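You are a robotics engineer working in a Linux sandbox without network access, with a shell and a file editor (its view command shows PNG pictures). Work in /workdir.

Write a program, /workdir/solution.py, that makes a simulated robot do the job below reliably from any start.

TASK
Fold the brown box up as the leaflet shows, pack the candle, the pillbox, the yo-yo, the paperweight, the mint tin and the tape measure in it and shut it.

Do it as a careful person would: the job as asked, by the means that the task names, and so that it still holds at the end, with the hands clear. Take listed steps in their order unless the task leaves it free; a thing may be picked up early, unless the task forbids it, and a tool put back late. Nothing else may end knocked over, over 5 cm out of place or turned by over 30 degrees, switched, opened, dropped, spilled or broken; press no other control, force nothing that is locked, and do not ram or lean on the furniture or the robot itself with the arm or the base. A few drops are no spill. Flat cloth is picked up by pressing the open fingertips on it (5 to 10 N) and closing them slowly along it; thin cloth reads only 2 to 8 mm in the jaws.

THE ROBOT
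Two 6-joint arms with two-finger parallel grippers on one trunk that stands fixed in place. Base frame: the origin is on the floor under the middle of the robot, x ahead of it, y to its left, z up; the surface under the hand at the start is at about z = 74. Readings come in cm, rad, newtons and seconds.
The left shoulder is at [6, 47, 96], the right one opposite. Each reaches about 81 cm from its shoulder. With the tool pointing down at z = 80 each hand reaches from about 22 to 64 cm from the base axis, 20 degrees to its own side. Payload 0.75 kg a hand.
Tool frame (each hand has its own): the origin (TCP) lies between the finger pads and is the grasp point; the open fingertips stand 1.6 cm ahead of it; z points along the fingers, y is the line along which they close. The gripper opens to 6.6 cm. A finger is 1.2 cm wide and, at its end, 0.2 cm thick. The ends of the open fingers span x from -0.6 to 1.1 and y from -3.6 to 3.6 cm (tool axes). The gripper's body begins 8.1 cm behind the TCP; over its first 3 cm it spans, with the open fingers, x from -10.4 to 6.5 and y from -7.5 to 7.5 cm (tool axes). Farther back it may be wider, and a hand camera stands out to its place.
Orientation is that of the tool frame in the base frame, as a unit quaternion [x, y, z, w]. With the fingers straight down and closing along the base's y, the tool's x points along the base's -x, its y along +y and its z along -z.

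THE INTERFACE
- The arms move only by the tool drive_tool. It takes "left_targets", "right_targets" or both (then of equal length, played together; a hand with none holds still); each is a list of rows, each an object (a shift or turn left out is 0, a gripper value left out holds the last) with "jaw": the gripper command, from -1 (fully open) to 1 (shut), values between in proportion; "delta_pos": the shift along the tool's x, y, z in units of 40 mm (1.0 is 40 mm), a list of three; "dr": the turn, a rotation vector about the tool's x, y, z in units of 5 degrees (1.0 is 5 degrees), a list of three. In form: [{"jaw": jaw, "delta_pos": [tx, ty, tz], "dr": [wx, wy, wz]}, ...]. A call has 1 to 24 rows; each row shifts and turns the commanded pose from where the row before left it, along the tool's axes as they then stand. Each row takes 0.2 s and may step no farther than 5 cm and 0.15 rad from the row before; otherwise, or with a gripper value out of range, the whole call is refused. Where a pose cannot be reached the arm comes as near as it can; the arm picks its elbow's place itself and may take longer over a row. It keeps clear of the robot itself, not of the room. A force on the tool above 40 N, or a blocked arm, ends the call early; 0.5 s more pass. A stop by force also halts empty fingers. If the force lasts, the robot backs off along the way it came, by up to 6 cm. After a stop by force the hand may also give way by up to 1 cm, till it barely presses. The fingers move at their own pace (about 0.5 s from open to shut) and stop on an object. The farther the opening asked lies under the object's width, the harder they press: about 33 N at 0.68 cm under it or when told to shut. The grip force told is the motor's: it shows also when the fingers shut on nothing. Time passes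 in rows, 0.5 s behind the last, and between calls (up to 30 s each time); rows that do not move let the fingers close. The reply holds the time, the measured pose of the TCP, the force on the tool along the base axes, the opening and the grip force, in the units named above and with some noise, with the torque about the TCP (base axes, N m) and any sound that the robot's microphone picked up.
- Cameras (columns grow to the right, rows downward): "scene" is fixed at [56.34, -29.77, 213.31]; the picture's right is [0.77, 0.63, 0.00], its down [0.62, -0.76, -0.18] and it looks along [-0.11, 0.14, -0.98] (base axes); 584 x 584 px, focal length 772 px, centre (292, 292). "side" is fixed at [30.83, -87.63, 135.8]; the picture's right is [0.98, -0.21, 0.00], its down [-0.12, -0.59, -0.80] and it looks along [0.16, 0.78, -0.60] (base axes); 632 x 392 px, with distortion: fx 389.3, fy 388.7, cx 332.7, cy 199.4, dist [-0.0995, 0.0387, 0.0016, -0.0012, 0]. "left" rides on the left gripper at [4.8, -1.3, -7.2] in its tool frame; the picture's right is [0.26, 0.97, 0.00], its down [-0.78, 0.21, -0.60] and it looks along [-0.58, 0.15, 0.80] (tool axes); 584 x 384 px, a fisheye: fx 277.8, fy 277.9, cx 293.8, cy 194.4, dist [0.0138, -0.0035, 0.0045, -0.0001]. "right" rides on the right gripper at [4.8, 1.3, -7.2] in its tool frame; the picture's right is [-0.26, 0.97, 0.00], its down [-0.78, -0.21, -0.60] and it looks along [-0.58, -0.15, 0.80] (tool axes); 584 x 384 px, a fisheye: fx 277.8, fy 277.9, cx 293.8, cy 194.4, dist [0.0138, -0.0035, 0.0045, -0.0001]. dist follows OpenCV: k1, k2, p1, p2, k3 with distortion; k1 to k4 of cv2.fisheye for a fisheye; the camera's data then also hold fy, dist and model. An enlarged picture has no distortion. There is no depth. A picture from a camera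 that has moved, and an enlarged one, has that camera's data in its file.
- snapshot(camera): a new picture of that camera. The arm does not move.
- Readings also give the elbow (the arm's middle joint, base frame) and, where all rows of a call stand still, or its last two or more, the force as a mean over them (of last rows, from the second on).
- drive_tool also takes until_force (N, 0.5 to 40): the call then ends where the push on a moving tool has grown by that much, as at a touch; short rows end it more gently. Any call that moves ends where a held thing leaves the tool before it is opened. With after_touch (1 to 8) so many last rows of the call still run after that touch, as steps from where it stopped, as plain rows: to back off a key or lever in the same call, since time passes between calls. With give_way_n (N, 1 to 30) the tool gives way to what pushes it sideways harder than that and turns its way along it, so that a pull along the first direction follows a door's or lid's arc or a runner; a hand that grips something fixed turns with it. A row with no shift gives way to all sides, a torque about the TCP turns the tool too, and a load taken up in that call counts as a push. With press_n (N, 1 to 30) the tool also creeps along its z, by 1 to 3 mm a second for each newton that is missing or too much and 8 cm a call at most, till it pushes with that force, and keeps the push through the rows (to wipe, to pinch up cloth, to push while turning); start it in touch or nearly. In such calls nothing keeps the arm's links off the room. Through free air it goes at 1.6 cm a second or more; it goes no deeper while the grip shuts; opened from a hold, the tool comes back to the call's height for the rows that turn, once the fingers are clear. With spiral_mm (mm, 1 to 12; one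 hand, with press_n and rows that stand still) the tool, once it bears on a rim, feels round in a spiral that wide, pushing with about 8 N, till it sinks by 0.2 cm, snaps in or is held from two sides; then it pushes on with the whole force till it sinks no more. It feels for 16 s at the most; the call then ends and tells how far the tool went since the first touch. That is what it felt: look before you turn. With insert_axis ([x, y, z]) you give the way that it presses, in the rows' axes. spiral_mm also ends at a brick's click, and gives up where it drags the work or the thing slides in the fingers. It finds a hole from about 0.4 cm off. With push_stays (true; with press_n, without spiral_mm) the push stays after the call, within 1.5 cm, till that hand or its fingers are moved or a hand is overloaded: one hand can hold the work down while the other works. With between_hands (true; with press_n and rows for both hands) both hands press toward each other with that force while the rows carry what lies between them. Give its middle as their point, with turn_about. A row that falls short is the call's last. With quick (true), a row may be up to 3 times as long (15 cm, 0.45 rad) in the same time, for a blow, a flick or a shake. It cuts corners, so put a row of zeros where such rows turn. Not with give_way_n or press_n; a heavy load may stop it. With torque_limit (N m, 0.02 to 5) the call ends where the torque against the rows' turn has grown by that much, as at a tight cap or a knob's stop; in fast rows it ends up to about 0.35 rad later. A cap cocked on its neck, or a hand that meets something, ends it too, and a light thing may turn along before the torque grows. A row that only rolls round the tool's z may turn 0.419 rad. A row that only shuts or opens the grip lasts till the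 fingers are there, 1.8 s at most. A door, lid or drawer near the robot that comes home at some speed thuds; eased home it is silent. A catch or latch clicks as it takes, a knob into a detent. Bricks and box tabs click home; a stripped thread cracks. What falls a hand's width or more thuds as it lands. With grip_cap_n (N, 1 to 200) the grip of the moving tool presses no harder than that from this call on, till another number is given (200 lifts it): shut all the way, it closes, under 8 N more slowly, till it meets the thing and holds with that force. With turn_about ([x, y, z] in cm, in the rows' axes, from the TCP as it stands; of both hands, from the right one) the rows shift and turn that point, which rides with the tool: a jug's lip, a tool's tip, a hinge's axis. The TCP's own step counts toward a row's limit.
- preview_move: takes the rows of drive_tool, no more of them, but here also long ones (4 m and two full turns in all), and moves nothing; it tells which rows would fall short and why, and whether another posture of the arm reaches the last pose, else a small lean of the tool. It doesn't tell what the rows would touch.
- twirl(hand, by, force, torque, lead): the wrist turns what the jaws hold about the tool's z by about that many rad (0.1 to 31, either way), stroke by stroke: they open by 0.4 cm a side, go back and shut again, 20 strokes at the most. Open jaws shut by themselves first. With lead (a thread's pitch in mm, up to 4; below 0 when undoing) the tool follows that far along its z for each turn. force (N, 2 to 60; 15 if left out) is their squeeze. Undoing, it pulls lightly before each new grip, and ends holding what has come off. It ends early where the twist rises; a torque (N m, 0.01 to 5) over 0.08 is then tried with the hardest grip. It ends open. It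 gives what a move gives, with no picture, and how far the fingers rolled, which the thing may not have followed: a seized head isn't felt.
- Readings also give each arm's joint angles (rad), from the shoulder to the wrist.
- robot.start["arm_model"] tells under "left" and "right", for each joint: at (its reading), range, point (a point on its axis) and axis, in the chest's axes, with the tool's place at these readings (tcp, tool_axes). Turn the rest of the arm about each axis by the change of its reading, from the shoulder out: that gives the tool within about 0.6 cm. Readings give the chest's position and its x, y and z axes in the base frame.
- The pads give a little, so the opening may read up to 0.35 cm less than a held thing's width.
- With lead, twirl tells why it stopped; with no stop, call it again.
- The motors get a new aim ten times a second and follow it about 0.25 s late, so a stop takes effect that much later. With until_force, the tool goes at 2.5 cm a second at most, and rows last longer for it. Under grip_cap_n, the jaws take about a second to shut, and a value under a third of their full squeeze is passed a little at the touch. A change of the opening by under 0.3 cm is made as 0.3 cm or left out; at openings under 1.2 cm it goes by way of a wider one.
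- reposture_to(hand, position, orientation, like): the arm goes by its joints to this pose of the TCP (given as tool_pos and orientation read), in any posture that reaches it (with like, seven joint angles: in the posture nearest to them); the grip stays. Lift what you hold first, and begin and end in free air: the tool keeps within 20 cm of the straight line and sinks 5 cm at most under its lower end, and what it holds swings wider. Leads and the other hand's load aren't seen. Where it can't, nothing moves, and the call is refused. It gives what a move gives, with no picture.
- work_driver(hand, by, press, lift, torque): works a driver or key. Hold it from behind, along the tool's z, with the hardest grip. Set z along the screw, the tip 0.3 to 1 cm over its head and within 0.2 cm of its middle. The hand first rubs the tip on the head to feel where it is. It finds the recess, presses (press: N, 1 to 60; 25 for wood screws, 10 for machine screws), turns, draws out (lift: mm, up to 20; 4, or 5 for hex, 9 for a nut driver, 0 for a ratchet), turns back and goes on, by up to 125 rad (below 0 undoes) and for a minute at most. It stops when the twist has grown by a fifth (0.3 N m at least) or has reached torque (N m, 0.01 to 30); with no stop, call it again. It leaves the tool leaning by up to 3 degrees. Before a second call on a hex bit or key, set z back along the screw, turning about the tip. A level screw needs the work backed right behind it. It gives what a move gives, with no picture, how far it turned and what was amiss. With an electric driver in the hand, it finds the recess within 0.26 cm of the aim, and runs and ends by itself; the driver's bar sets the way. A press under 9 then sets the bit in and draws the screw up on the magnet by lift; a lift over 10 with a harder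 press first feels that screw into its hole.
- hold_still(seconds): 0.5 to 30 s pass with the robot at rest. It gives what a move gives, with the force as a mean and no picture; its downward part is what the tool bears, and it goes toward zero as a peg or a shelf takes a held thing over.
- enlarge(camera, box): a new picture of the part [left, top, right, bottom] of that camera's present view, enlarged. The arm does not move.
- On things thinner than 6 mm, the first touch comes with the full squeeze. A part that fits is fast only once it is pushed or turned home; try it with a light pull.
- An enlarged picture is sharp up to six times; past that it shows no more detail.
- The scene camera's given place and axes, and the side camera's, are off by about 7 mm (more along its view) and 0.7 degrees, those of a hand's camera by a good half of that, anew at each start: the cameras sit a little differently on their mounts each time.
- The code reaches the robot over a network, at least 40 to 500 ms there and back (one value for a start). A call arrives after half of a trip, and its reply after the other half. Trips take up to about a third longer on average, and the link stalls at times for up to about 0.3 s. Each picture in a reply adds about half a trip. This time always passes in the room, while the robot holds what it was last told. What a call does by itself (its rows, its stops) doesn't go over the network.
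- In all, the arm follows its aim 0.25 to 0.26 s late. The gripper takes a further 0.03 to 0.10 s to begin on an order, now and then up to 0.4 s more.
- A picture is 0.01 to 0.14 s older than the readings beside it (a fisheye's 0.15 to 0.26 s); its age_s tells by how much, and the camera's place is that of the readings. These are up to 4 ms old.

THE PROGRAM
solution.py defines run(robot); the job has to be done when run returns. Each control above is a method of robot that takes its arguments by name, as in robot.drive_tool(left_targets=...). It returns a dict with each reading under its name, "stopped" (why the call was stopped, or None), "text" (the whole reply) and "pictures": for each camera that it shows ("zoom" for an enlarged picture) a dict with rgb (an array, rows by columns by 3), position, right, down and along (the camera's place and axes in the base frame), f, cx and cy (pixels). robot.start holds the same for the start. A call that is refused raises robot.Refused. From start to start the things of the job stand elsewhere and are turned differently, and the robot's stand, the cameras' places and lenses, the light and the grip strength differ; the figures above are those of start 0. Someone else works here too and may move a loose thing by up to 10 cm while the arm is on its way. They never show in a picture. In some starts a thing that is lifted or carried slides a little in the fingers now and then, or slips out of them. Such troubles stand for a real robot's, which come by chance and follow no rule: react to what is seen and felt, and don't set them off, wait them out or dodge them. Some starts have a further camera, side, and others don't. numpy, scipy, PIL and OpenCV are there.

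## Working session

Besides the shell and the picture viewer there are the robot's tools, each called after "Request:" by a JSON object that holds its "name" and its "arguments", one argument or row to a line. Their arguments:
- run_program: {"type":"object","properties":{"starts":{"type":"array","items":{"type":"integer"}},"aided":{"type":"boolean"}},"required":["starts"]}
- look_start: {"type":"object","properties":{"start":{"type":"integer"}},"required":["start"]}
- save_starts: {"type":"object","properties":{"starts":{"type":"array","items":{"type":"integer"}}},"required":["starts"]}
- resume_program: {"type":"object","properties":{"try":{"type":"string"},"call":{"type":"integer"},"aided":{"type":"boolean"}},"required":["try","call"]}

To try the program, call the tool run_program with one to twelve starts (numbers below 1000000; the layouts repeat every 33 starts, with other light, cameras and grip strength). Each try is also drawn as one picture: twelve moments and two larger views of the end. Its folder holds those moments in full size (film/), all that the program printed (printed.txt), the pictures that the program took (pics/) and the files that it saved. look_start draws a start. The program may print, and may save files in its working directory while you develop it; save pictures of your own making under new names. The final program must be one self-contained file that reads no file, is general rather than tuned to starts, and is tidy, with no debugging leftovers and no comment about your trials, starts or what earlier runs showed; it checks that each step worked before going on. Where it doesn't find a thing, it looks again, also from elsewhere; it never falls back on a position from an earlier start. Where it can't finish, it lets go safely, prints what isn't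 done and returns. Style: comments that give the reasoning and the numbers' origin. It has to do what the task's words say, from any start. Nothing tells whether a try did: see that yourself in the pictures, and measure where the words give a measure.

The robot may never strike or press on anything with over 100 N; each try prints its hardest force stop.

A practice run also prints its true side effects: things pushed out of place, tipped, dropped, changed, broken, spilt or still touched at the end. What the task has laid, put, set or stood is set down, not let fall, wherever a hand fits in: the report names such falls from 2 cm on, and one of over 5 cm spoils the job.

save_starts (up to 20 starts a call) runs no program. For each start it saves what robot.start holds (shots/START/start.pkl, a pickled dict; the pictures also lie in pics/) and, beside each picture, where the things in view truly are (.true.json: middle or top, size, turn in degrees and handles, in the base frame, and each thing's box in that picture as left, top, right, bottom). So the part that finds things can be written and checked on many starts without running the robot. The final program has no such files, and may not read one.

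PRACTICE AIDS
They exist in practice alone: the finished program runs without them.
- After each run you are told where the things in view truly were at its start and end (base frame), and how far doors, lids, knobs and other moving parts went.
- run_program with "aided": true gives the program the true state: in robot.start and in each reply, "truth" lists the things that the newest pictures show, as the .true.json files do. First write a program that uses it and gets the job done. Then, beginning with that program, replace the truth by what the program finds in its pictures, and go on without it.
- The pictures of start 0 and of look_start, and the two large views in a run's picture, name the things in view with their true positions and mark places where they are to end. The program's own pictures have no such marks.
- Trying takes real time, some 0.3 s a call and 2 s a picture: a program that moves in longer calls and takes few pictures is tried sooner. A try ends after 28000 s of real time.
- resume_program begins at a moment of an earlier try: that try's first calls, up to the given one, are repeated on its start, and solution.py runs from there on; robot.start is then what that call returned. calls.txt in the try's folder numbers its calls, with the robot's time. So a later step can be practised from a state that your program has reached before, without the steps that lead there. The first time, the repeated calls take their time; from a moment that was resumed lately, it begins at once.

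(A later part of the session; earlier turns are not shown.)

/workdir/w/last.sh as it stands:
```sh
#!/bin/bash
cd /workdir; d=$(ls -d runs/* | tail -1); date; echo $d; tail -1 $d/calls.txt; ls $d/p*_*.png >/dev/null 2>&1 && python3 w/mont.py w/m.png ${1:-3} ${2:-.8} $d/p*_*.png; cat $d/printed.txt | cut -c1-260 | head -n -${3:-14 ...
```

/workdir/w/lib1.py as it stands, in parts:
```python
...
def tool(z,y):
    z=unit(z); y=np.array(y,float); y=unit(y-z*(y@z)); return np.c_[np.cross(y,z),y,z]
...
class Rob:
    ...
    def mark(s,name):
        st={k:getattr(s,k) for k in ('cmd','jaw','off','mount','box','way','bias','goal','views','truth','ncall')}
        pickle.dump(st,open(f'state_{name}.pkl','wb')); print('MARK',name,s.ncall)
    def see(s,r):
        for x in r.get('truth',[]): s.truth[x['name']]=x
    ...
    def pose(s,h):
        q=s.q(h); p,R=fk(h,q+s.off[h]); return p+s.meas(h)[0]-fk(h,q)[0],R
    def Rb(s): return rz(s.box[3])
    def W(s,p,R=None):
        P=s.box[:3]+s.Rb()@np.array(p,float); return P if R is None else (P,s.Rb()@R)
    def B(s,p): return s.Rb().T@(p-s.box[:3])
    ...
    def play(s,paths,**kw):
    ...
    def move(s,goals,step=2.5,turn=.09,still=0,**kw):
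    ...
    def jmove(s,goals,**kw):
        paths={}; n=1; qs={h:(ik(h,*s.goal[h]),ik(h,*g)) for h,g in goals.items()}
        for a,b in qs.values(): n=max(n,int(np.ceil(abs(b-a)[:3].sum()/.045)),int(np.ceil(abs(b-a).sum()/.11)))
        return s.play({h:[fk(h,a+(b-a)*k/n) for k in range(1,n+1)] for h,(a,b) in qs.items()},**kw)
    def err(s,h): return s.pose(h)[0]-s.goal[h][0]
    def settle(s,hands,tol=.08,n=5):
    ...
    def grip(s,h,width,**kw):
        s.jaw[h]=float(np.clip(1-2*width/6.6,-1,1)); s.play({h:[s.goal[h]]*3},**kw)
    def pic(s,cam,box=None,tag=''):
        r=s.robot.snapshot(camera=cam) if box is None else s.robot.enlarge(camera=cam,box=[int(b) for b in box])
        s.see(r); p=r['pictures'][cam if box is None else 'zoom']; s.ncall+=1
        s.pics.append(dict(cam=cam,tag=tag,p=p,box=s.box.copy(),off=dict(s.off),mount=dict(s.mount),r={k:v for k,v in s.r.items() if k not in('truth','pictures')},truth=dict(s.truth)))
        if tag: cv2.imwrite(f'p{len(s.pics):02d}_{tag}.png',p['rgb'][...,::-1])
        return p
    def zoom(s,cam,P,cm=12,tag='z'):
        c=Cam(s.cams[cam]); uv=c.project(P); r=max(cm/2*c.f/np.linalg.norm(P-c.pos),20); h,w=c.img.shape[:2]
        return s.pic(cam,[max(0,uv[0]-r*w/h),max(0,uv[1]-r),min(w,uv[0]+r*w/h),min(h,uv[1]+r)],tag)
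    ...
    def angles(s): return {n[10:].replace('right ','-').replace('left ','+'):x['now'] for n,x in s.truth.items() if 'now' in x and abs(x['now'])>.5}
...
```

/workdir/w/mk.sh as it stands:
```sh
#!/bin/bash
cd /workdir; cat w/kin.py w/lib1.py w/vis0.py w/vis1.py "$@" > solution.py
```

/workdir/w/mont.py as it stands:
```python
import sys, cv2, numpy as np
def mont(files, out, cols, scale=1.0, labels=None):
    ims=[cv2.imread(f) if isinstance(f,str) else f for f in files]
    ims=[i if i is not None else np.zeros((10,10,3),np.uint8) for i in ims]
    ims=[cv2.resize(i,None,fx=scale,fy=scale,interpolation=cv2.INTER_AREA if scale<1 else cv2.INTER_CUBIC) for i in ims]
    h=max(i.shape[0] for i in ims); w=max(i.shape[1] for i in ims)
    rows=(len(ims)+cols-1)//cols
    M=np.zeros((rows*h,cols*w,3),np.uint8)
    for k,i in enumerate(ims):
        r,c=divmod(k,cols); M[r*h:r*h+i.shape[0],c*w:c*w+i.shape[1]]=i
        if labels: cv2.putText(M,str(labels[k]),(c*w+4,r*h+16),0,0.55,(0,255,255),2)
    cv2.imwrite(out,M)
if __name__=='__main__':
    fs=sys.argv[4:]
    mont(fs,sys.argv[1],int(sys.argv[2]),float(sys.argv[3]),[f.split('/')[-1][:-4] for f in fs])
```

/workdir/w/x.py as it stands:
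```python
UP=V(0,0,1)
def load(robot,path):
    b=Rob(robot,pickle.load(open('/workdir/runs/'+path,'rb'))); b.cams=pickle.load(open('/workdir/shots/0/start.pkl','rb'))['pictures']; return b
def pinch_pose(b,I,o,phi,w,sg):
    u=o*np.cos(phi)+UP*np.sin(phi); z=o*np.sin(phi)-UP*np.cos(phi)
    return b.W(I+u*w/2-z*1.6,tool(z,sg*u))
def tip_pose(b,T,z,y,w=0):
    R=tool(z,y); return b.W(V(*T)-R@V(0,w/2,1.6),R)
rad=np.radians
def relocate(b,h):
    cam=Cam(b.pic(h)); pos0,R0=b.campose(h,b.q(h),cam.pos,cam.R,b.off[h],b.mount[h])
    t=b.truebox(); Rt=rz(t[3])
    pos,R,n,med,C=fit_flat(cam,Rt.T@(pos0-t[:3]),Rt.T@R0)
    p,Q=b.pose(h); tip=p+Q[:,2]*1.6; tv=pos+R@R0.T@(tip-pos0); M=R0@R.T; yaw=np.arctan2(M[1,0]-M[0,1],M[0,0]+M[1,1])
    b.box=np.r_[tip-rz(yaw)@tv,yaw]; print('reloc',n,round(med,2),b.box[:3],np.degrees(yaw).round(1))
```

Request:
{"name": "resume_program", "arguments": {
  "try": "007_start0",
  "call": 94,
  "aided": true
}}

```text
start 0: the program ran to its end; ended at 241 s after 53 calls; force stops 0; side effects: none; picture: runs/010_start0/film.png
truly, at the start (base frame, cm): brown box middle [41.4, -15.2, 74.1], turned -172.0 degrees; candle middle [34.2, 22.2, 76.2], turned -90.0 degrees; brown box inside top [41.5, -15.3, 74.3], turned -172.0 degrees; pillbox middle [34.2, 13.2, 75.8], turned -90.0 degrees; yo-yo middle [43.2, 22.1, 76.2], turned -90.0 degrees; paperweight middle [43.2, 13.1, 75.9], turned -90.0 degrees; mint tin middle [52.2, 22.1, 75.7], turned -90.0 degrees; tape measure middle [51.9, 13.1, 75.7], turned -90.0 degrees; blue kit board middle [43.2, 17.6, 74.4], turned -90.0 degrees; brown box right front ear middle [27.7, -5.7, 74.1], turned to -0.0 degrees (shut 90.0, open 0.0); brown box wall top middle [39.7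, -1.8, 74.1], turned to -0.0 degrees (shut 90.0, open 0.0); brown box front wall middle [40.0, -4.3, 74.1], turned to -0.0 degrees (shut 90.0, open 0.0); brown box inner wall middle [39.3, 0.8, 74.1], turned to 0.0 degrees (shut 90.0, open 0.0); brown box right side middle [29.1, -16.8, 74.1], turned to 0.0 degrees (shut 90.0, open 0.0); brown box left front ear middle [52.3, -2.4, 74.1], turned to -0.0 degrees (shut 90.0, open 0.0); brown box right back ear middle [30.6, -27.6, 74.1], turned to 0.0 degrees (shut 90.0, open 0.0)
truly, at the end (base frame, cm): brown box middle [46.3, -13.9, 74.2], turned -174.0 degrees; candle middle [34.2, 22.2, 76.2], turned -90.0 degrees; brown box inside top [46.4, -14.1, 74.3], turned -174.0 degrees; pillbox middle [34.2, 13.2, 75.8], turned -90.0 degrees; yo-yo middle [43.2, 22.1, 76.2], turned -90.0 degrees; paperweight middle [43.2, 13.1, 75.9], turned -90.0 degrees; mint tin middle [52.2, 22.1, 75.7], turned -90.0 degrees; tape measure middle [51.9, 13.1, 75.7], turned -90.0 degrees; brown box right side middle [34.1, -15.2, 75.0], turned to 20.8 degrees (shut 90.0, open 0.0); brown box right back ear middle [35.4, -26.0, 75.0], turned to 0.1 degrees (shut 90.0, open 0.0); brown box right front ear middle [33.0, -4.1, 75.0], turned to 0.0 degrees (shut 90.0, open 0.0); brown box back wall middle [47.5, -24.8, 74.2], turned to -0.0 degrees (shut 90.0, open 0.0); brown box front wall middle [45.2, -3.0, 74.2], turned to 0.0 degrees (shut 90.0, open 0.0); brown box wall top middle [44.9, -0.5, 74.2], turned to 0.0 degrees (shut 90.0, open 0.0); blue kit board middle [43.2, 17.6, 74.4], turned -90.0 degrees; brown box inner wall middle [44.6, 2.1, 74.2], turned to 0.0 degrees (shut 90.0, open 0.0)
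truly, parts that move: brown box right front ear turns from 90 (shut) to 0 (open) degrees: -0 at the start, -0 to -0 on the way, 0 at the end; brown box wall top turns from 90 (shut) to 0 (open) degrees: -0 at the start, -0 to -0 on the way, 0 at the end; brown box front wall turns from 90 (shut) to 0 (open) degrees: -0 at the start, -0 to -0 on the way, 0 at the end; brown box inner wall turns from 90 (shut) to 0 (open) degrees: 0 at the start, 0 to 0 on the way, 0 at the end; brown box right side turns from 90 (shut) to 0 (open) degrees: 0 at the start, 0 to 47 on the way, 20.8 at the end; brown box left front ear turns from 90 (shut) to 0 (open) degrees: -0 at the start, -0 to -0 on the way, -0 at the end; brown box right back ear turns from 90 (shut) to 0 (open) degrees: 0 at the start, 0 to 0.1 on the way, 0.1 at the end; brown box right lid wing turns from 90 (shut) to 0 (open) degrees: 0 at the start, 0 to 0 on the way, 0 at the end
.28 0.35] F [-1.6, -1.6, 7.0] w 4.25 3.8 {'-side': 0.8} [42.7, -15.1, 74.1] -174.0 0
roll goal [-9.41  0.    2.34] err [0.18 0.15 0.31] F [-7.8, -7.5, 6.7] w 2.26 0.0 {} [43.1, -14.8, 74.1] -173.0 0
hold goal [-9.41  0.    2.34] err [0.2  0.05 0.24] F [-6.1, -5.9, 2.5] w 0.52 0.1 {} [43.1, -14.8, 74.2] -173.0 0
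off goal [-10.41  -0.     8.34] err [ 0.13 -0.03  0.07] F [9.9, 7.9, -6.2] w 1.33 0.1 {} [43.1, -14.8, 74.2] -173.0 0
reloc 154 0.08 [ 42.86 -14.7   73.95] 7.7
down goal [-12.3    0.     2.06] err [-0.02 -0.03  0.02] F [-0.2, -0.7, 4.0] w 5.99 0.0 {} [43.1, -14.8, 74.2] -173.0 0
in goal [-11.6    0.     2.06] err [-0.17  0.02  0.03] F [-5.2, -6.8, 3.9] w 5.99 0.0 {} [43.2, -14.8, 74.2] -173.0 0
press goal [-11.55   0.     1.71] err [-0.05  0.17  0.29] F [-6.6, -7.8, 8.6] w 5.99 0.2 {} [43.2, -14.8, 74.1] -173.0 0
grip goal [-11.55   0.     1.71] err [-0.09  0.37  0.33] F [-4.2, -3.8, 7.9] w 4.22 10.0 {'-side': 1.2} [44.0, -14.7, 74.1] -174.0 0
roll goal [-9.4  -0.    2.14] err [-0.03  0.31  0.29] F [-6.8, -5.7, 3.3] w 1.41 0.1 {} [44.6, -14.4, 74.2] -173.0 0
hold goal [-9.4  -0.    2.14] err [-0.03  0.26  0.23] F [-3.5, -3.5, 1.9] w 0.0 4.5 {} [44.6, -14.4, 74.2] -173.0 0
off goal [-10.4   -0.     8.14] err [-0.13  0.19  0.08] F [9.3, 9.4, -6.4] w 0.81 0.1 {} [44.6, -14.4, 74.2] -173.0 0
reloc 155 0.09 [ 44.35 -14.23  73.95] 7.2
down goal [-12.3    0.     2.06] err [-0.02  0.05  0.06] F [0.9, 1.6, 4.3] w 5.99 0.1 {} [44.6, -14.4, 74.2] -173.0 0
in goal [-11.6    0.     2.06] err [-0.21  0.    0.03] F [-6.3, -7.0, 3.5] w 5.99 0.1 {} [44.6, -14.4, 74.2] -173.0 0
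press goal [-11.55   0.     1.71] err [-0.08  0.13  0.31] F [-7.8, -7.7, 7.9] w 5.99 0.5 {} [44.7, -14.3, 74.1] -173.0 0
grip goal [-11.55   0.     1.71] err [-0.18  0.33  0.32] F [-5.9, -5.5, 10.1] w 4.29 9.3 {'-side': 1.3} [45.4, -14.3, 74.1] -175.0 0
roll goal [-8.78 -0.    2.31] err [-0.02  0.67  1.06] F [-9.5, -6.6, 13.2] w 4.11 10.0 {'-side': 47.0} [46.4, -13.7, 74.1] -174.0 0
hold goal [-8.78 -0.    2.31] err [-0.02  0.67  1.06] F [-8.0, -6.2, 11.8] w 4.11 9.5 {'-side': 47.0} [46.4, -13.7, 74.1] -174.0 0
off goal [-9.78 -0.    8.31] err [-0.21  0.09 -0.02] F [12.2, 10.0, -6.8] w 4.88 0.2 {'-side': 20.8} [46.3, -13.9, 74.2] -174.0 0
wait goal [-9.78 -0.    8.31] err [-0.29  0.07  0.08] F [10.4, 8.6, -6.7] w 4.88 0.1 {'-side': 20.8} [46.3, -13.9, 74.2] -174.0 0
wait goal [-9.78 -0.    8.31] err [-0.3   0.07  0.16] F [9.1, 6.9, -4.9] w 4.88 0.0 {'-side': 20.8} [46.3, -13.9, 74.2] -174.0 0
```

```bash
/workdir/w/last.sh
```

```text
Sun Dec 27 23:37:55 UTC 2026
runs/010_start0
147 240.7 s hold_still
reloc 164 0.08 [ 41.19 -14.99  73.91] 8.0
down goal [-12.3    0.     2.06] err [0.2  0.09 0.27] F [1.6, 0.8, 3.0] w 5.99 0.1 {} [41.4, -15.2, 74.1] -172.0 0
in goal [-11.6   -0.     2.06] err [0.1  0.03 0.16] F [-6.1, -8.0, 3.2] w 5.99 0.8 {} [41.8, -15.2, 74.2] -173.0 0
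press goal [-11.55  -0.     1.71] err [0.15 0.05 0.31] F [-5.2, -7.2, 5.7] w 5.99 0.0 {} [41.8, -15.2, 74.1] -173.0 0
grip goal [-11.55  -0.     1.71] err [0.21 0.28 0.35] F [-1.6, -1.6, 7.0] w 4.25 3.8 {'-side': 0.8} [42.7, -15.1, 74.1] -174.0 0
roll goal [-9.41  0.    2.34] err [0.18 0.15 0.31] F [-7.8, -7.5, 6.7] w 2.26 0.0 {} [43.1, -14.8, 74.1] -173.0 0
hold goal [-9.41  0.    2.34] err [0.2  0.05 0.24] F [-6.1, -5.9, 2.5] w 0.52 0.1 {} [43.1, -14.8, 74.2] -173.0 0
off goal [-10.41  -0.     8.34] err [ 0.13 -0.03  0.07] F [9.9, 7.9, -6.2] w 1.33 0.1 {} [43.1, -14.8, 74.2] -173.0 0
reloc 154 0.08 [ 42.86 -14.7   73.95] 7.7
down goal [-12.3    0.     2.06] err [-0.02 -0.03  0.02] F [-0.2, -0.7, 4.0] w 5.99 0.0 {} [43.1, -14.8, 74.2] -173.0 0
in goal [-11.6    0.     2.06] err [-0.17  0.02  0.03] F [-5.2, -6.8, 3.9] w 5.99 0.0 {} [43.2, -14.8, 74.2] -173.0 0
press goal [-11.55   0.     1.71] err [-0.05  0.17  0.29] F [-6.6, -7.8, 8.6] w 5.99 0.2 {} [43.2, -14.8, 74.1] -173.0 0
```

View /workdir/w/m.png

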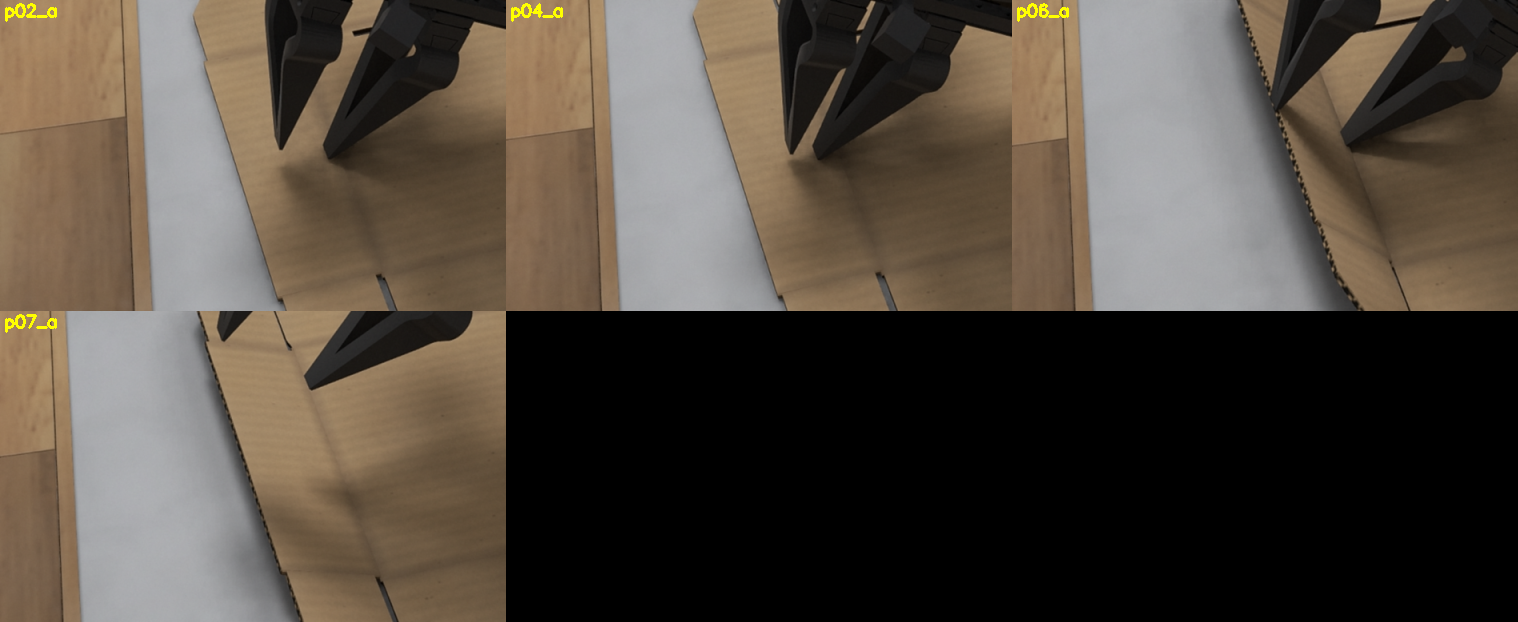

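```bash
cd /workdir
cat >> w/x.py <<'E'
TIP=1.77
def ppose(b,I,o,phi,w,sg,jaw=None):
    phi=rad(phi); u=o*np.cos(phi)+UP*np.sin(phi); z=o*np.sin(phi)-UP*np.cos(phi)
    return b.W(I+u*w/2-z*TIP,tool(z,sg*u))+(() if jaw is None else (float(np.clip(1-2*jaw/6.6,-1,1)),))
def inner_tip(b,h,sg):
    p,R=b.pose(h); return b.B(p+R@V(0,-sg*b.r[h+'_width']/2,TIP))
def sweep(b,h,I,o,sg,a0,a1,w0,w1,jaw=None,turn=5,**kw):
    n=int(max(abs(a1-a0)/turn,abs(w1-w0)/.5,1)+.99)
    return b.play({h:[ppose(b,I,o,a0+(a1-a0)*k/n,w0+(w1-w0)*k/n,sg,w0+(w1-w0)*k/n if jaw is None else jaw) for k in range(1,n+1)]},**kw)
def brief(b,h,sg,tag):
    t=b.truth['brown box']; print(tag,'tip',inner_tip(b,h,sg),'e',b.Rb().T@b.err(h),'F',b.r[h+'_ft_force'],'w',b.r[h+'_width'],b.r[h+'_finger_force'],b.angles(),b.B(V(*t['centre'])))
def first_pinch(b,h,C,o,r,sg,inset=.5,cap=10,press=.6,amax=52):
    w=r+inset+.5; I=C-o*inset; b.jaw[h]=1-2*w/6.6
    b.jmove({h:ppose(b,I+UP*4,o,-3,w,sg)}); relocate(b,h)
    b.move({h:ppose(b,I+UP*.6,o,-3,w,sg)}); b.settle([h])
    b.move({h:ppose(b,I+UP*.15,o,-3,w,sg)}); I=I-o*.6
    b.move({h:ppose(b,I+UP*.15,o,-3,w,sg)},step=.3); brief(b,h,sg,'in')
    b.move({h:ppose(b,I-UP*.4,o,-2,w,sg)}); brief(b,h,sg,'press')
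    b.grip(h,0,grip_cap_n=cap); brief(b,h,sg,'grip'); w1=b.r[h+'_width']; I=I+o*(w-w1)/2-UP*press
    sweep(b,h,I,o,sg,-2,4,w1,w1,0,turn=2); brief(b,h,sg,'roll'); w=b.r[h+'_width']; I=I+o*(w1-w)/2
    sweep(b,h,I,o,sg,4,amax,w,w,0); brief(b,h,sg,'roll')
    return I,b.r[h+'_width']
E
cat > w/e4.py <<'E'
def run(robot):
    b=load(robot,'007_start0/state_cal.pkl'); h='right'
    for s,sg in ((-1,1),(1,-1)):
        o=V(s,0,0); b.pic('scene')
        I,w=first_pinch(b,h,V(10.15*s,0,.3),o,4.55,sg)
        if w<3: return
        I=I+UP*.2
        sweep(b,h,I,o,sg,52,25,w,w,0); brief(b,h,sg,'back')
        sweep(b,h,I,o,sg,25,22,w,5.2); sweep(b,h,I,o,sg,22,0,5.2,5.2); brief(b,h,sg,'open')
        sweep(b,h,I,o,sg,0,0,5.2,3.7); b.grip(h,0,grip_cap_n=8); w=b.r[h+'_width']; brief(b,h,sg,'pinch2')
        sweep(b,h,I,o,sg,0,52,w,w,0); brief(b,h,sg,'roll'); b.zoom('side',b.W(V(10*s,0,2)),16,'a'); w=b.r[h+'_width']
        sweep(b,h,I,o,sg,52,25,w,w,0); brief(b,h,sg,'back')
        sweep(b,h,I,o,sg,25,22,w,4.8); sweep(b,h,I,o,sg,22,0,4.8,4.8); brief(b,h,sg,'open')
        sweep(b,h,I,o,sg,0,0,4.8,.3); brief(b,h,sg,'shut'); b.zoom('side',b.W(V(10*s,0,2)),16,'a')
        for a in ((0,15,25,35) if s<0 else (25,)):
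            sweep(b,h,I,o,sg,0,a,.3,.3); brief(b,h,sg,f'over{a}')
            if a==25: b.zoom('side',b.W(V(10*s,0,2)),16,'a')
            sweep(b,h,I,o,sg,a,0,.3,2.5); brief(b,h,sg,'rest'); sweep(b,h,I,o,sg,0,0,2.5,.3)
        sweep(b,h,I,o,sg,0,0,.3,2); b.move({h:ppose(b,I-o*.6+UP*8,o,0,2,sg)}); brief(b,h,sg,'off')
    b.mark('sides'); b.pic('side',tag='a')
    for k in range(2): b.r=robot.hold_still(seconds=15); b.see(b.r); print(b.angles())
E
w/mk.sh w/x.py w/e4.py
```

```text
(no output)
```

Request:
{"name": "resume_program", "arguments": {
  "try": "007_start0",
  "call": 94,
  "aided": true
}}

```text
start 0: the program crashed; ended at 240 s after 48 calls; force stops 0; side effects: none; picture: runs/011_start0/film.png
truly, at the start (base frame, cm): brown box middle [41.4, -15.2, 74.1], turned -172.0 degrees; candle middle [34.2, 22.2, 76.2], turned -90.0 degrees; brown box inside top [41.5, -15.3, 74.3], turned -172.0 degrees; pillbox middle [34.2, 13.2, 75.8], turned -90.0 degrees; yo-yo middle [43.2, 22.1, 76.2], turned -90.0 degrees; paperweight middle [43.2, 13.1, 75.9], turned -90.0 degrees; mint tin middle [52.2, 22.1, 75.7], turned -90.0 degrees; tape measure middle [51.9, 13.1, 75.7], turned -90.0 degrees; blue kit board middle [43.2, 17.6, 74.4], turned -90.0 degrees; brown box right front ear middle [27.7, -5.7, 74.1], turned to -0.0 degrees (shut 90.0, open 0.0); brown box wall top middle [39.7, -1.8, 74.1], turned to -0.0 degrees (shut 90.0, open 0.0); brown box front wall middle [40.0, -4.3, 74.1], turned to -0.0 degrees (shut 90.0, open 0.0); brown box inner wall middle [39.3, 0.8, 74.1], turned to 0.0 degrees (shut 90.0, open 0.0); brown box right side middle [29.1, -16.8, 74.1], turned to 0.0 degrees (shut 90.0, open 0.0); brown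 box left front ear middle [52.3, -2.4, 74.1], turned to -0.0 degrees (shut 90.0, open 0.0); brown box right back ear middle [30.6, -27.6, 74.1], turned to 0.0 degrees (shut 90.0, open 0.0)
truly, at the end (base frame, cm): brown box middle [44.3, -14.2, 74.2], turned -172.0 degrees; candle middle [34.2, 22.2, 76.2], turned -90.0 degrees; brown box inside top [44.3, -14.3, 74.3], turned -172.0 degrees; pillbox middle [34.2, 13.2, 75.8], turned -90.0 degrees; yo-yo middle [43.2, 22.1, 76.2], turned -90.0 degrees; paperweight middle [43.2, 13.1, 75.9], turned -90.0 degrees; mint tin middle [52.2, 22.1, 75.7], turned -90.0 degrees; tape measure middle [51.9, 13.1, 75.7], turned -90.0 degrees; brown box left side middle [56.6, -12.4, 74.2], turned to 0.0 degrees (shut 90.0, open 0.0); brown box left back ear middle [58.1, -23.2, 74.2], turned to 0.0 degrees (shut 90.0, open 0.0); brown box left front ear middle [55.0, -1.4, 74.2], turned to 0.0 degrees (shut 90.0, open 0.0); brown box back wall middle [45.8, -25.0, 74.2], turned to -0.0 degrees (shut 90.0, open 0.0); brown box front wall middle [42.7, -3.4, 74.2], turned to 0.0 degrees (shut 90.0, open 0.0); brown box wall top middle [42.4, -0.8, 74.2], turned to -0.0 degrees (shut 90.0, open 0.0); brown box inner wall middle [42.0, 1.7, 74.2], turned to -0.0 degrees (shut 90.0, open 0.0); blue kit board middle [43.2, 17.6, 74.4], turned -90.0 degrees
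truly, parts that move: brown box right front ear turns from 90 (shut) to 0 (open) degrees: -0 at the start, -0 to -0 on the way, -0 at the end; brown box wall top turns from 90 (shut) to 0 (open) degrees: -0 at the start, -0 to -0 on the way, -0 at the end; brown box front wall turns from 90 (shut) to 0 (open) degrees: -0 at the start, -0 to -0 on the way, 0 at the end; brown box inner wall turns from 90 (shut) to 0 (open) degrees: 0 at the start, 0 to 0 on the way, -0 at the end; brown box right side turns from 90 (shut) to 0 (open) degrees: 0 at the start, 0 to 69.6 on the way, 33.6 at the end; brown box left front ear turns from 90 (shut) to 0 (open) degrees: -0 at the start, -0 to -0 on the way, 0 at the end; brown box right back ear turns from 90 (shut) to 0 (open) degrees: 0 at the start, 0 to 0 on the way, -0 at the end; brown box right lid wing turns from 90 (shut) to 0 (open) degrees: 0 at the start, 0 to 0 on the way, 0 at the end
'-side': 36.3} [ 2.21 -0.21  0.27]
open tip [-8.52  0.18  0.52] e [0.53 0.15 0.6 ] F [6.3, 6.3, -1.2] w 4.81 0.5 {'-side': 28.4} [ 2.1  -0.29  0.27]
shut tip [-7.38  0.49  0.47] e [-0.06  0.46  0.56] F [-8.7, -6.7, 12.1] w 3.77 5.9 {'-side': 29.1} [3.09 0.27 0.27]
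over0 tip [-7.39  0.49  0.47] e [-0.04  0.46  0.56] F [-8.5, -7.6, 12.1] w 3.74 5.1 {'-side': 29.1} [3.09 0.27 0.27]
rest tip [-7.97  0.24  0.69] e [0.63 0.21 0.75] F [4.8, 5.7, -0.6] w 3.37 6.7 {'-side': 31.0} [2.76 0.11 0.27]
over15 tip [-7.36  0.54  0.79] e [0.25 0.5  1.26] F [-9.5, -9.7, 22.7] w 3.26 8.0 {'-side': 47.3} [3.42 0.42 0.27]
rest tip [-8.02  0.33  0.85] e [0.75 0.3  0.91] F [7.7, 7.6, 1.3] w 3.03 7.4 {'-side': 34.1} [2.99 0.28 0.27]
over25 tip [-7.33  0.6   0.99] e [0.47 0.54 1.65] F [-9.7, -9.3, 26.2] w 3.03 7.3 {'-side': 59.6} [3.43 0.52 0.27]
rest tip [-8.07  0.42  0.88] e [0.76 0.39 0.94] F [6.4, 6.6, 2.6] w 2.89 7.6 {'-side': 36.2} [2.89 0.3  0.27]
over35 tip [-7.13  0.7   1.02] e [0.77 0.62 1.89] F [-6.3, -7.1, 26.3] w 3.03 13.1 {'-side': 69.6} [3.45 0.62 0.27]
rest tip [-8.11  0.38  0.75] e [0.64 0.35 0.81] F [6.2, 7.2, 1.0] w 3.07 5.9 {'-side': 35.4} [2.68 0.23 0.27]
STOP stopped in row 4 (right hand): the held thing left the tool; the commanded pose is now the measured one
off tip [-8.42 -0.03  6.09] e [0. 0. 0.] F [-0.4, -1.2, 1.1] w 2.04 0.1 {'-side': 33.6} [3.27 0.14 0.37]
reloc 107 0.08 [ 44.06 -14.36  74.04] 8.4
Traceback (most recent call last):
  File "solution.py", line 295, in run
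    I,w=first_pinch(b,h,V(10.15*s,0,.3),o,4.55,sg)
        ~~~~~~~~~~~^^^^^^^^^^^^^^^^^^^^^^^^^^^^^^^
  File "solution.py", line 283, in first_pinch
    b.move({h:ppose(b,I+UP*.6,o,-3,w,sg)}); b.settle([h])
    ~~~~~~^^^^^^^^^^^^^^^^^^^^^^^^^^^^^^^^
  File "solution.py", line 102, in move
    return s.play(paths,**kw)
           ~~~~~~^^^^^^^^^^^^
  File "solution.py", line 85, in play
    s.r=s.robot.drive_tool(**{h+'_targets':s.rows(h,v[i:i+24]) for h,v in paths.items()},**kw); s.see(s.r); s.ncall+=1
                                           ~~~~~~^^^^^^^^^^^^^
  File "solution.py", line 73, in rows
    if q is None: raise ValueError(f'{h} cannot reach {P}')
                  ^^^^^^^^^^^^^^^^^^^^^^^^^^^^^^^^^^^^^^^^^
ValueError: right cannot reach [ 54.95 -12.76  78.15]
```

```bash
/workdir/w/last.sh 3 .8 18
```

```text
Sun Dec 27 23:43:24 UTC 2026
runs/011_start0
142 240.1 s snapshot
reloc 157 0.08 [ 41.08 -14.82  73.83] 8.5
in tip [-8.96 -0.02  0.58] e [ 0.06 -0.04  0.12] F [-4.6, -7.3, 2.8] w 5.59 0.0 {} [ 0.36 -0.44  0.37]
press tip [-8.8   0.17  0.46] e [0.21 0.16 0.54] F [-7.0, -8.5, 12.4] w 5.59 0.0 {} [ 0.47 -0.35  0.27]
grip tip [-8.72  0.22  0.47] e [0.32 0.21 0.56] F [-4.3, -2.8, 13.8] w 5.55 8.1 {} [ 0.58 -0.27  0.27]
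roll tip [-8.73  0.25  0.48] e [0.33 0.23 0.76] F [-8.5, -10.0, 17.0] w 5.51 9.7 {'-side': 7.7} [ 0.58 -0.27  0.27]
roll tip [-9.53  0.18  0.85] e [0.23 0.14 0.27] F [-7.5, -5.9, 4.6] w 3.26 0.1 {'-side': 18.8} [ 0.88 -0.31  0.37]
back tip [-10.33   0.06   0.78] e [0.22 0.04 0.19] F [10.1, 8.0, -6.0] w 0.0 25.9 {'-side': 18.5} [ 0.89 -0.21  0.27]
open tip [-8.48  0.23  0.61] e [0.56 0.21 0.68] F [6.6, 8.5, -1.3] w 5.22 1.2 {'-side': 13.8} [ 2.51 -0.25  0.27]
pinch2 tip [-8.76  0.28  0.58] e [0.22 0.26 0.66] F [-5.8, -5.3, 13.9] w 3.85 6.9 {'-side': 11.3} [ 2.21 -0.21  0.37]
roll tip [-8.46  0.31  1.05] e [0.59 0.21 1.14] F [-6.2, -6.8, 15.0] w 3.81 6.0 {'-side': 63.2} [ 2.21 -0.21  0.27]
back tip [-8.7   0.33  0.83] e [0.36 0.28 0.93] F [5.7, 5.8, 5.8] w 3.81 5.5 {'-side': 36.3} [ 2.21 -0.21  0.27]
open tip [-8.52  0.18  0.52] e [0.53 0.15 0.6 ] F [6.3, 6.3, -1.2] w 4.81 0.5 {'-side': 28.4} [ 2.1  -0.29  0.27]
shut tip [-7.38  0.49  0.47] e [-0.06  0.46  0.56] F [-8.7, -6.7, 12.1] w 3.77 5.9 {'-side': 29.1} [3.09 0.27 0.27]
over0 tip [-7.39  0.49  0.47] e [-0.04  0.46  0.56] F [-8.5, -7.6, 12.1] w 3.74 5.1 {'-side': 29.1} [3.09 0.27 0.27]
rest tip [-7.97  0.24  0.69] e [0.63 0.21 0.75] F [4.8, 5.7, -0.6] w 3.37 6.7 {'-side': 31.0} [2.76 0.11 0.27]
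over15 tip [-7.36  0.54  0.79] e [0.25 0.5  1.26] F [-9.5, -9.7, 22.7] w 3.26 8.0 {'-side': 47.3} [3.42 0.42 0.27]
rest tip [-8.02  0.33  0.85] e [0.75 0.3  0.91] F [7.7, 7.6, 1.3] w 3.03 7.4 {'-side': 34.1} [2.99 0.28 0.27]
over25 tip [-7.33  0.6   0.99] e [0.47 0.54 1.65] F [-9.7, -9.3, 26.2] w 3.03 7.3 {'-side': 59.6} [3.43 0.52 0.27]
rest tip [-8.07  0.42  0.88] e [0.76 0.39 0.94] F [6.4, 6.6, 2.6] w 2.89 7.6 {'-side': 36.2} [2.89 0.3  0.27]
over35 tip [-7.13  0.7   1.02] e [0.77 0.62 1.89] F [-6.3, -7.1, 26.3] w 3.03 13.1 {'-side': 69.6} [3.45 0.62 0.27]
rest tip [-8.11  0.38  0.75] e [0.64 0.35 0.81] F [6.2, 7.2, 1.0] w 3.07 5.9 {'-side': 35.4} [2.68 0.23 0.27]
STOP stopped in row 4 (right hand): the held thing left the tool; the commanded pose is now the measured one
off tip [-8.42 -0.03  6.09] e [0. 0. 0.] F [-0.4, -1.2, 1.1] w 2.04 0.1 {'-side': 33.6} [3.27 0.14 0.37]
reloc 107 0.08 [ 44.06 -14.36  74.04] 8.4
Traceback (most recent call last):
```

View /workdir/w/m.png

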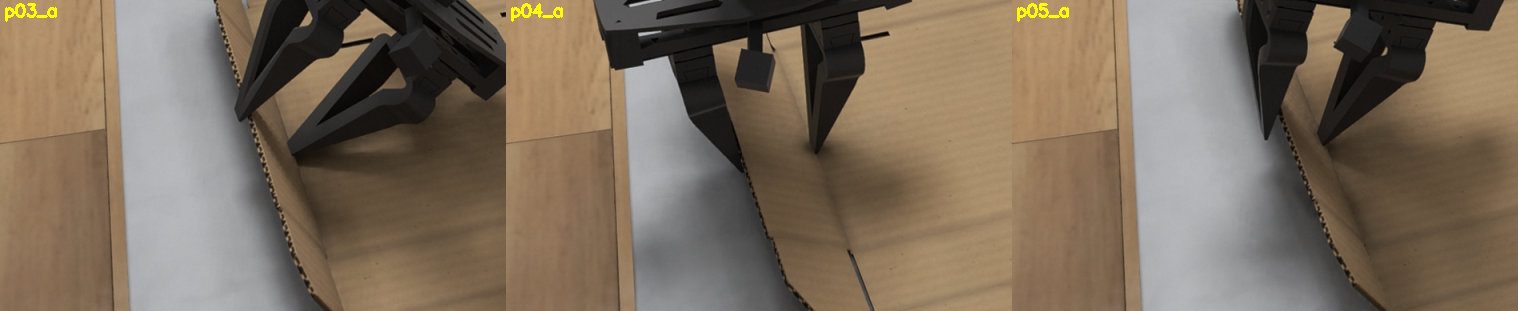

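```bash
cd /workdir; ls; ls w runs; cat w/kin.py
```

```text
pics
runs
shots
solution.py
start0
w
runs:
002_start0
003_start7
004_start0
005_start0
006_start0
007_start0
008_start0
009_start0
010_start0
011_start0

w:
blank.png
cal1.py
e1.py
e2.py
e3.py
e4.py
fit1.pkl
fit1.py
fr1.py
kin.py
last.sh
lib0.py
lib1.py
m.png
m2.png
mk.sh
mont.py
outl.py
rect0.py
vis0.py
vis1.py
x.py
import numpy as np
from scipy.spatial.transform import Rotation as Rot
def rx(a): c,s=np.cos(a),np.sin(a); return np.array([[1,0,0],[0,c,-s],[0,s,c]])
def ry(a): c,s=np.cos(a),np.sin(a); return np.array([[c,0,s],[0,1,0],[-s,0,c]])
def rz(a): c,s=np.cos(a),np.sin(a); return np.array([[c,-s,0],[s,c,0],[0,0,1]])
SG={'right':1,'left':-1}
LIM=np.array([[-3.05,3.05],[-1.815,1.2217],[.035,3.1],[-3.05,3.05],[-1.83,2.199],[-3.05,3.05]])
def chain(h,q):
    s=SG[h]; p=np.array([6,-47.*s,96]); R=rz(s*q[0]); P=[p];A=[np.array([0,0,s])]
    P.append(p);A.append(R[:,1]); R=R@ry(q[1]); p=p+R@[6,0,30]
    P.append(p);A.append(R[:,1]); R=R@ry(q[2]); p=p+R@[0,0,30]
    P.append(p);A.append(s*R[:,2]); R=R@rz(s*q[3])
    P.append(p);A.append(R[:,1]); R=R@ry(q[4])
    P.append(p);A.append(s*R[:,2]); R=R@rz(s*q[5]); p=p+R@[0,0,19.97]
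    return p,R,np.array(P),np.array(A)
def fk(h,q): return chain(h,q)[:2]
def jac(h,q):
    p,R,P,A=chain(h,q); return np.r_[np.cross(A,p-P).T,A.T]
def ik(h,p,R):
    s=SG[h]; w=p-R[:,2]*19.97-[6,-47.*s,96]; a=np.arctan2(w[1],w[0]); r=np.hypot(w[0],w[1]); d=np.hypot(r,w[2]); L=np.hypot(6,30)
    if d>L+30: return None
    el=np.arccos((d*d-L*L-900)/(2*L*30)); up=np.arctan2(r,w[2])-np.arctan2(30*np.sin(el),L+30*np.cos(el)); o=np.arctan2(6,30)
    q1=up-o; q2=el+o; M=(rz(a)@ry(q1+q2)).T@R
    q4=np.arccos(np.clip(M[2,2],-1,1)); q3=np.arctan2(M[1,2],M[0,2]); q5=np.arctan2(M[2,1],-M[2,0])
    return np.array([s*a,q1,q2,s*q3,q4,s*q5])
def six(q): return np.array(q)[[0,1,3,4,5,6]]
```

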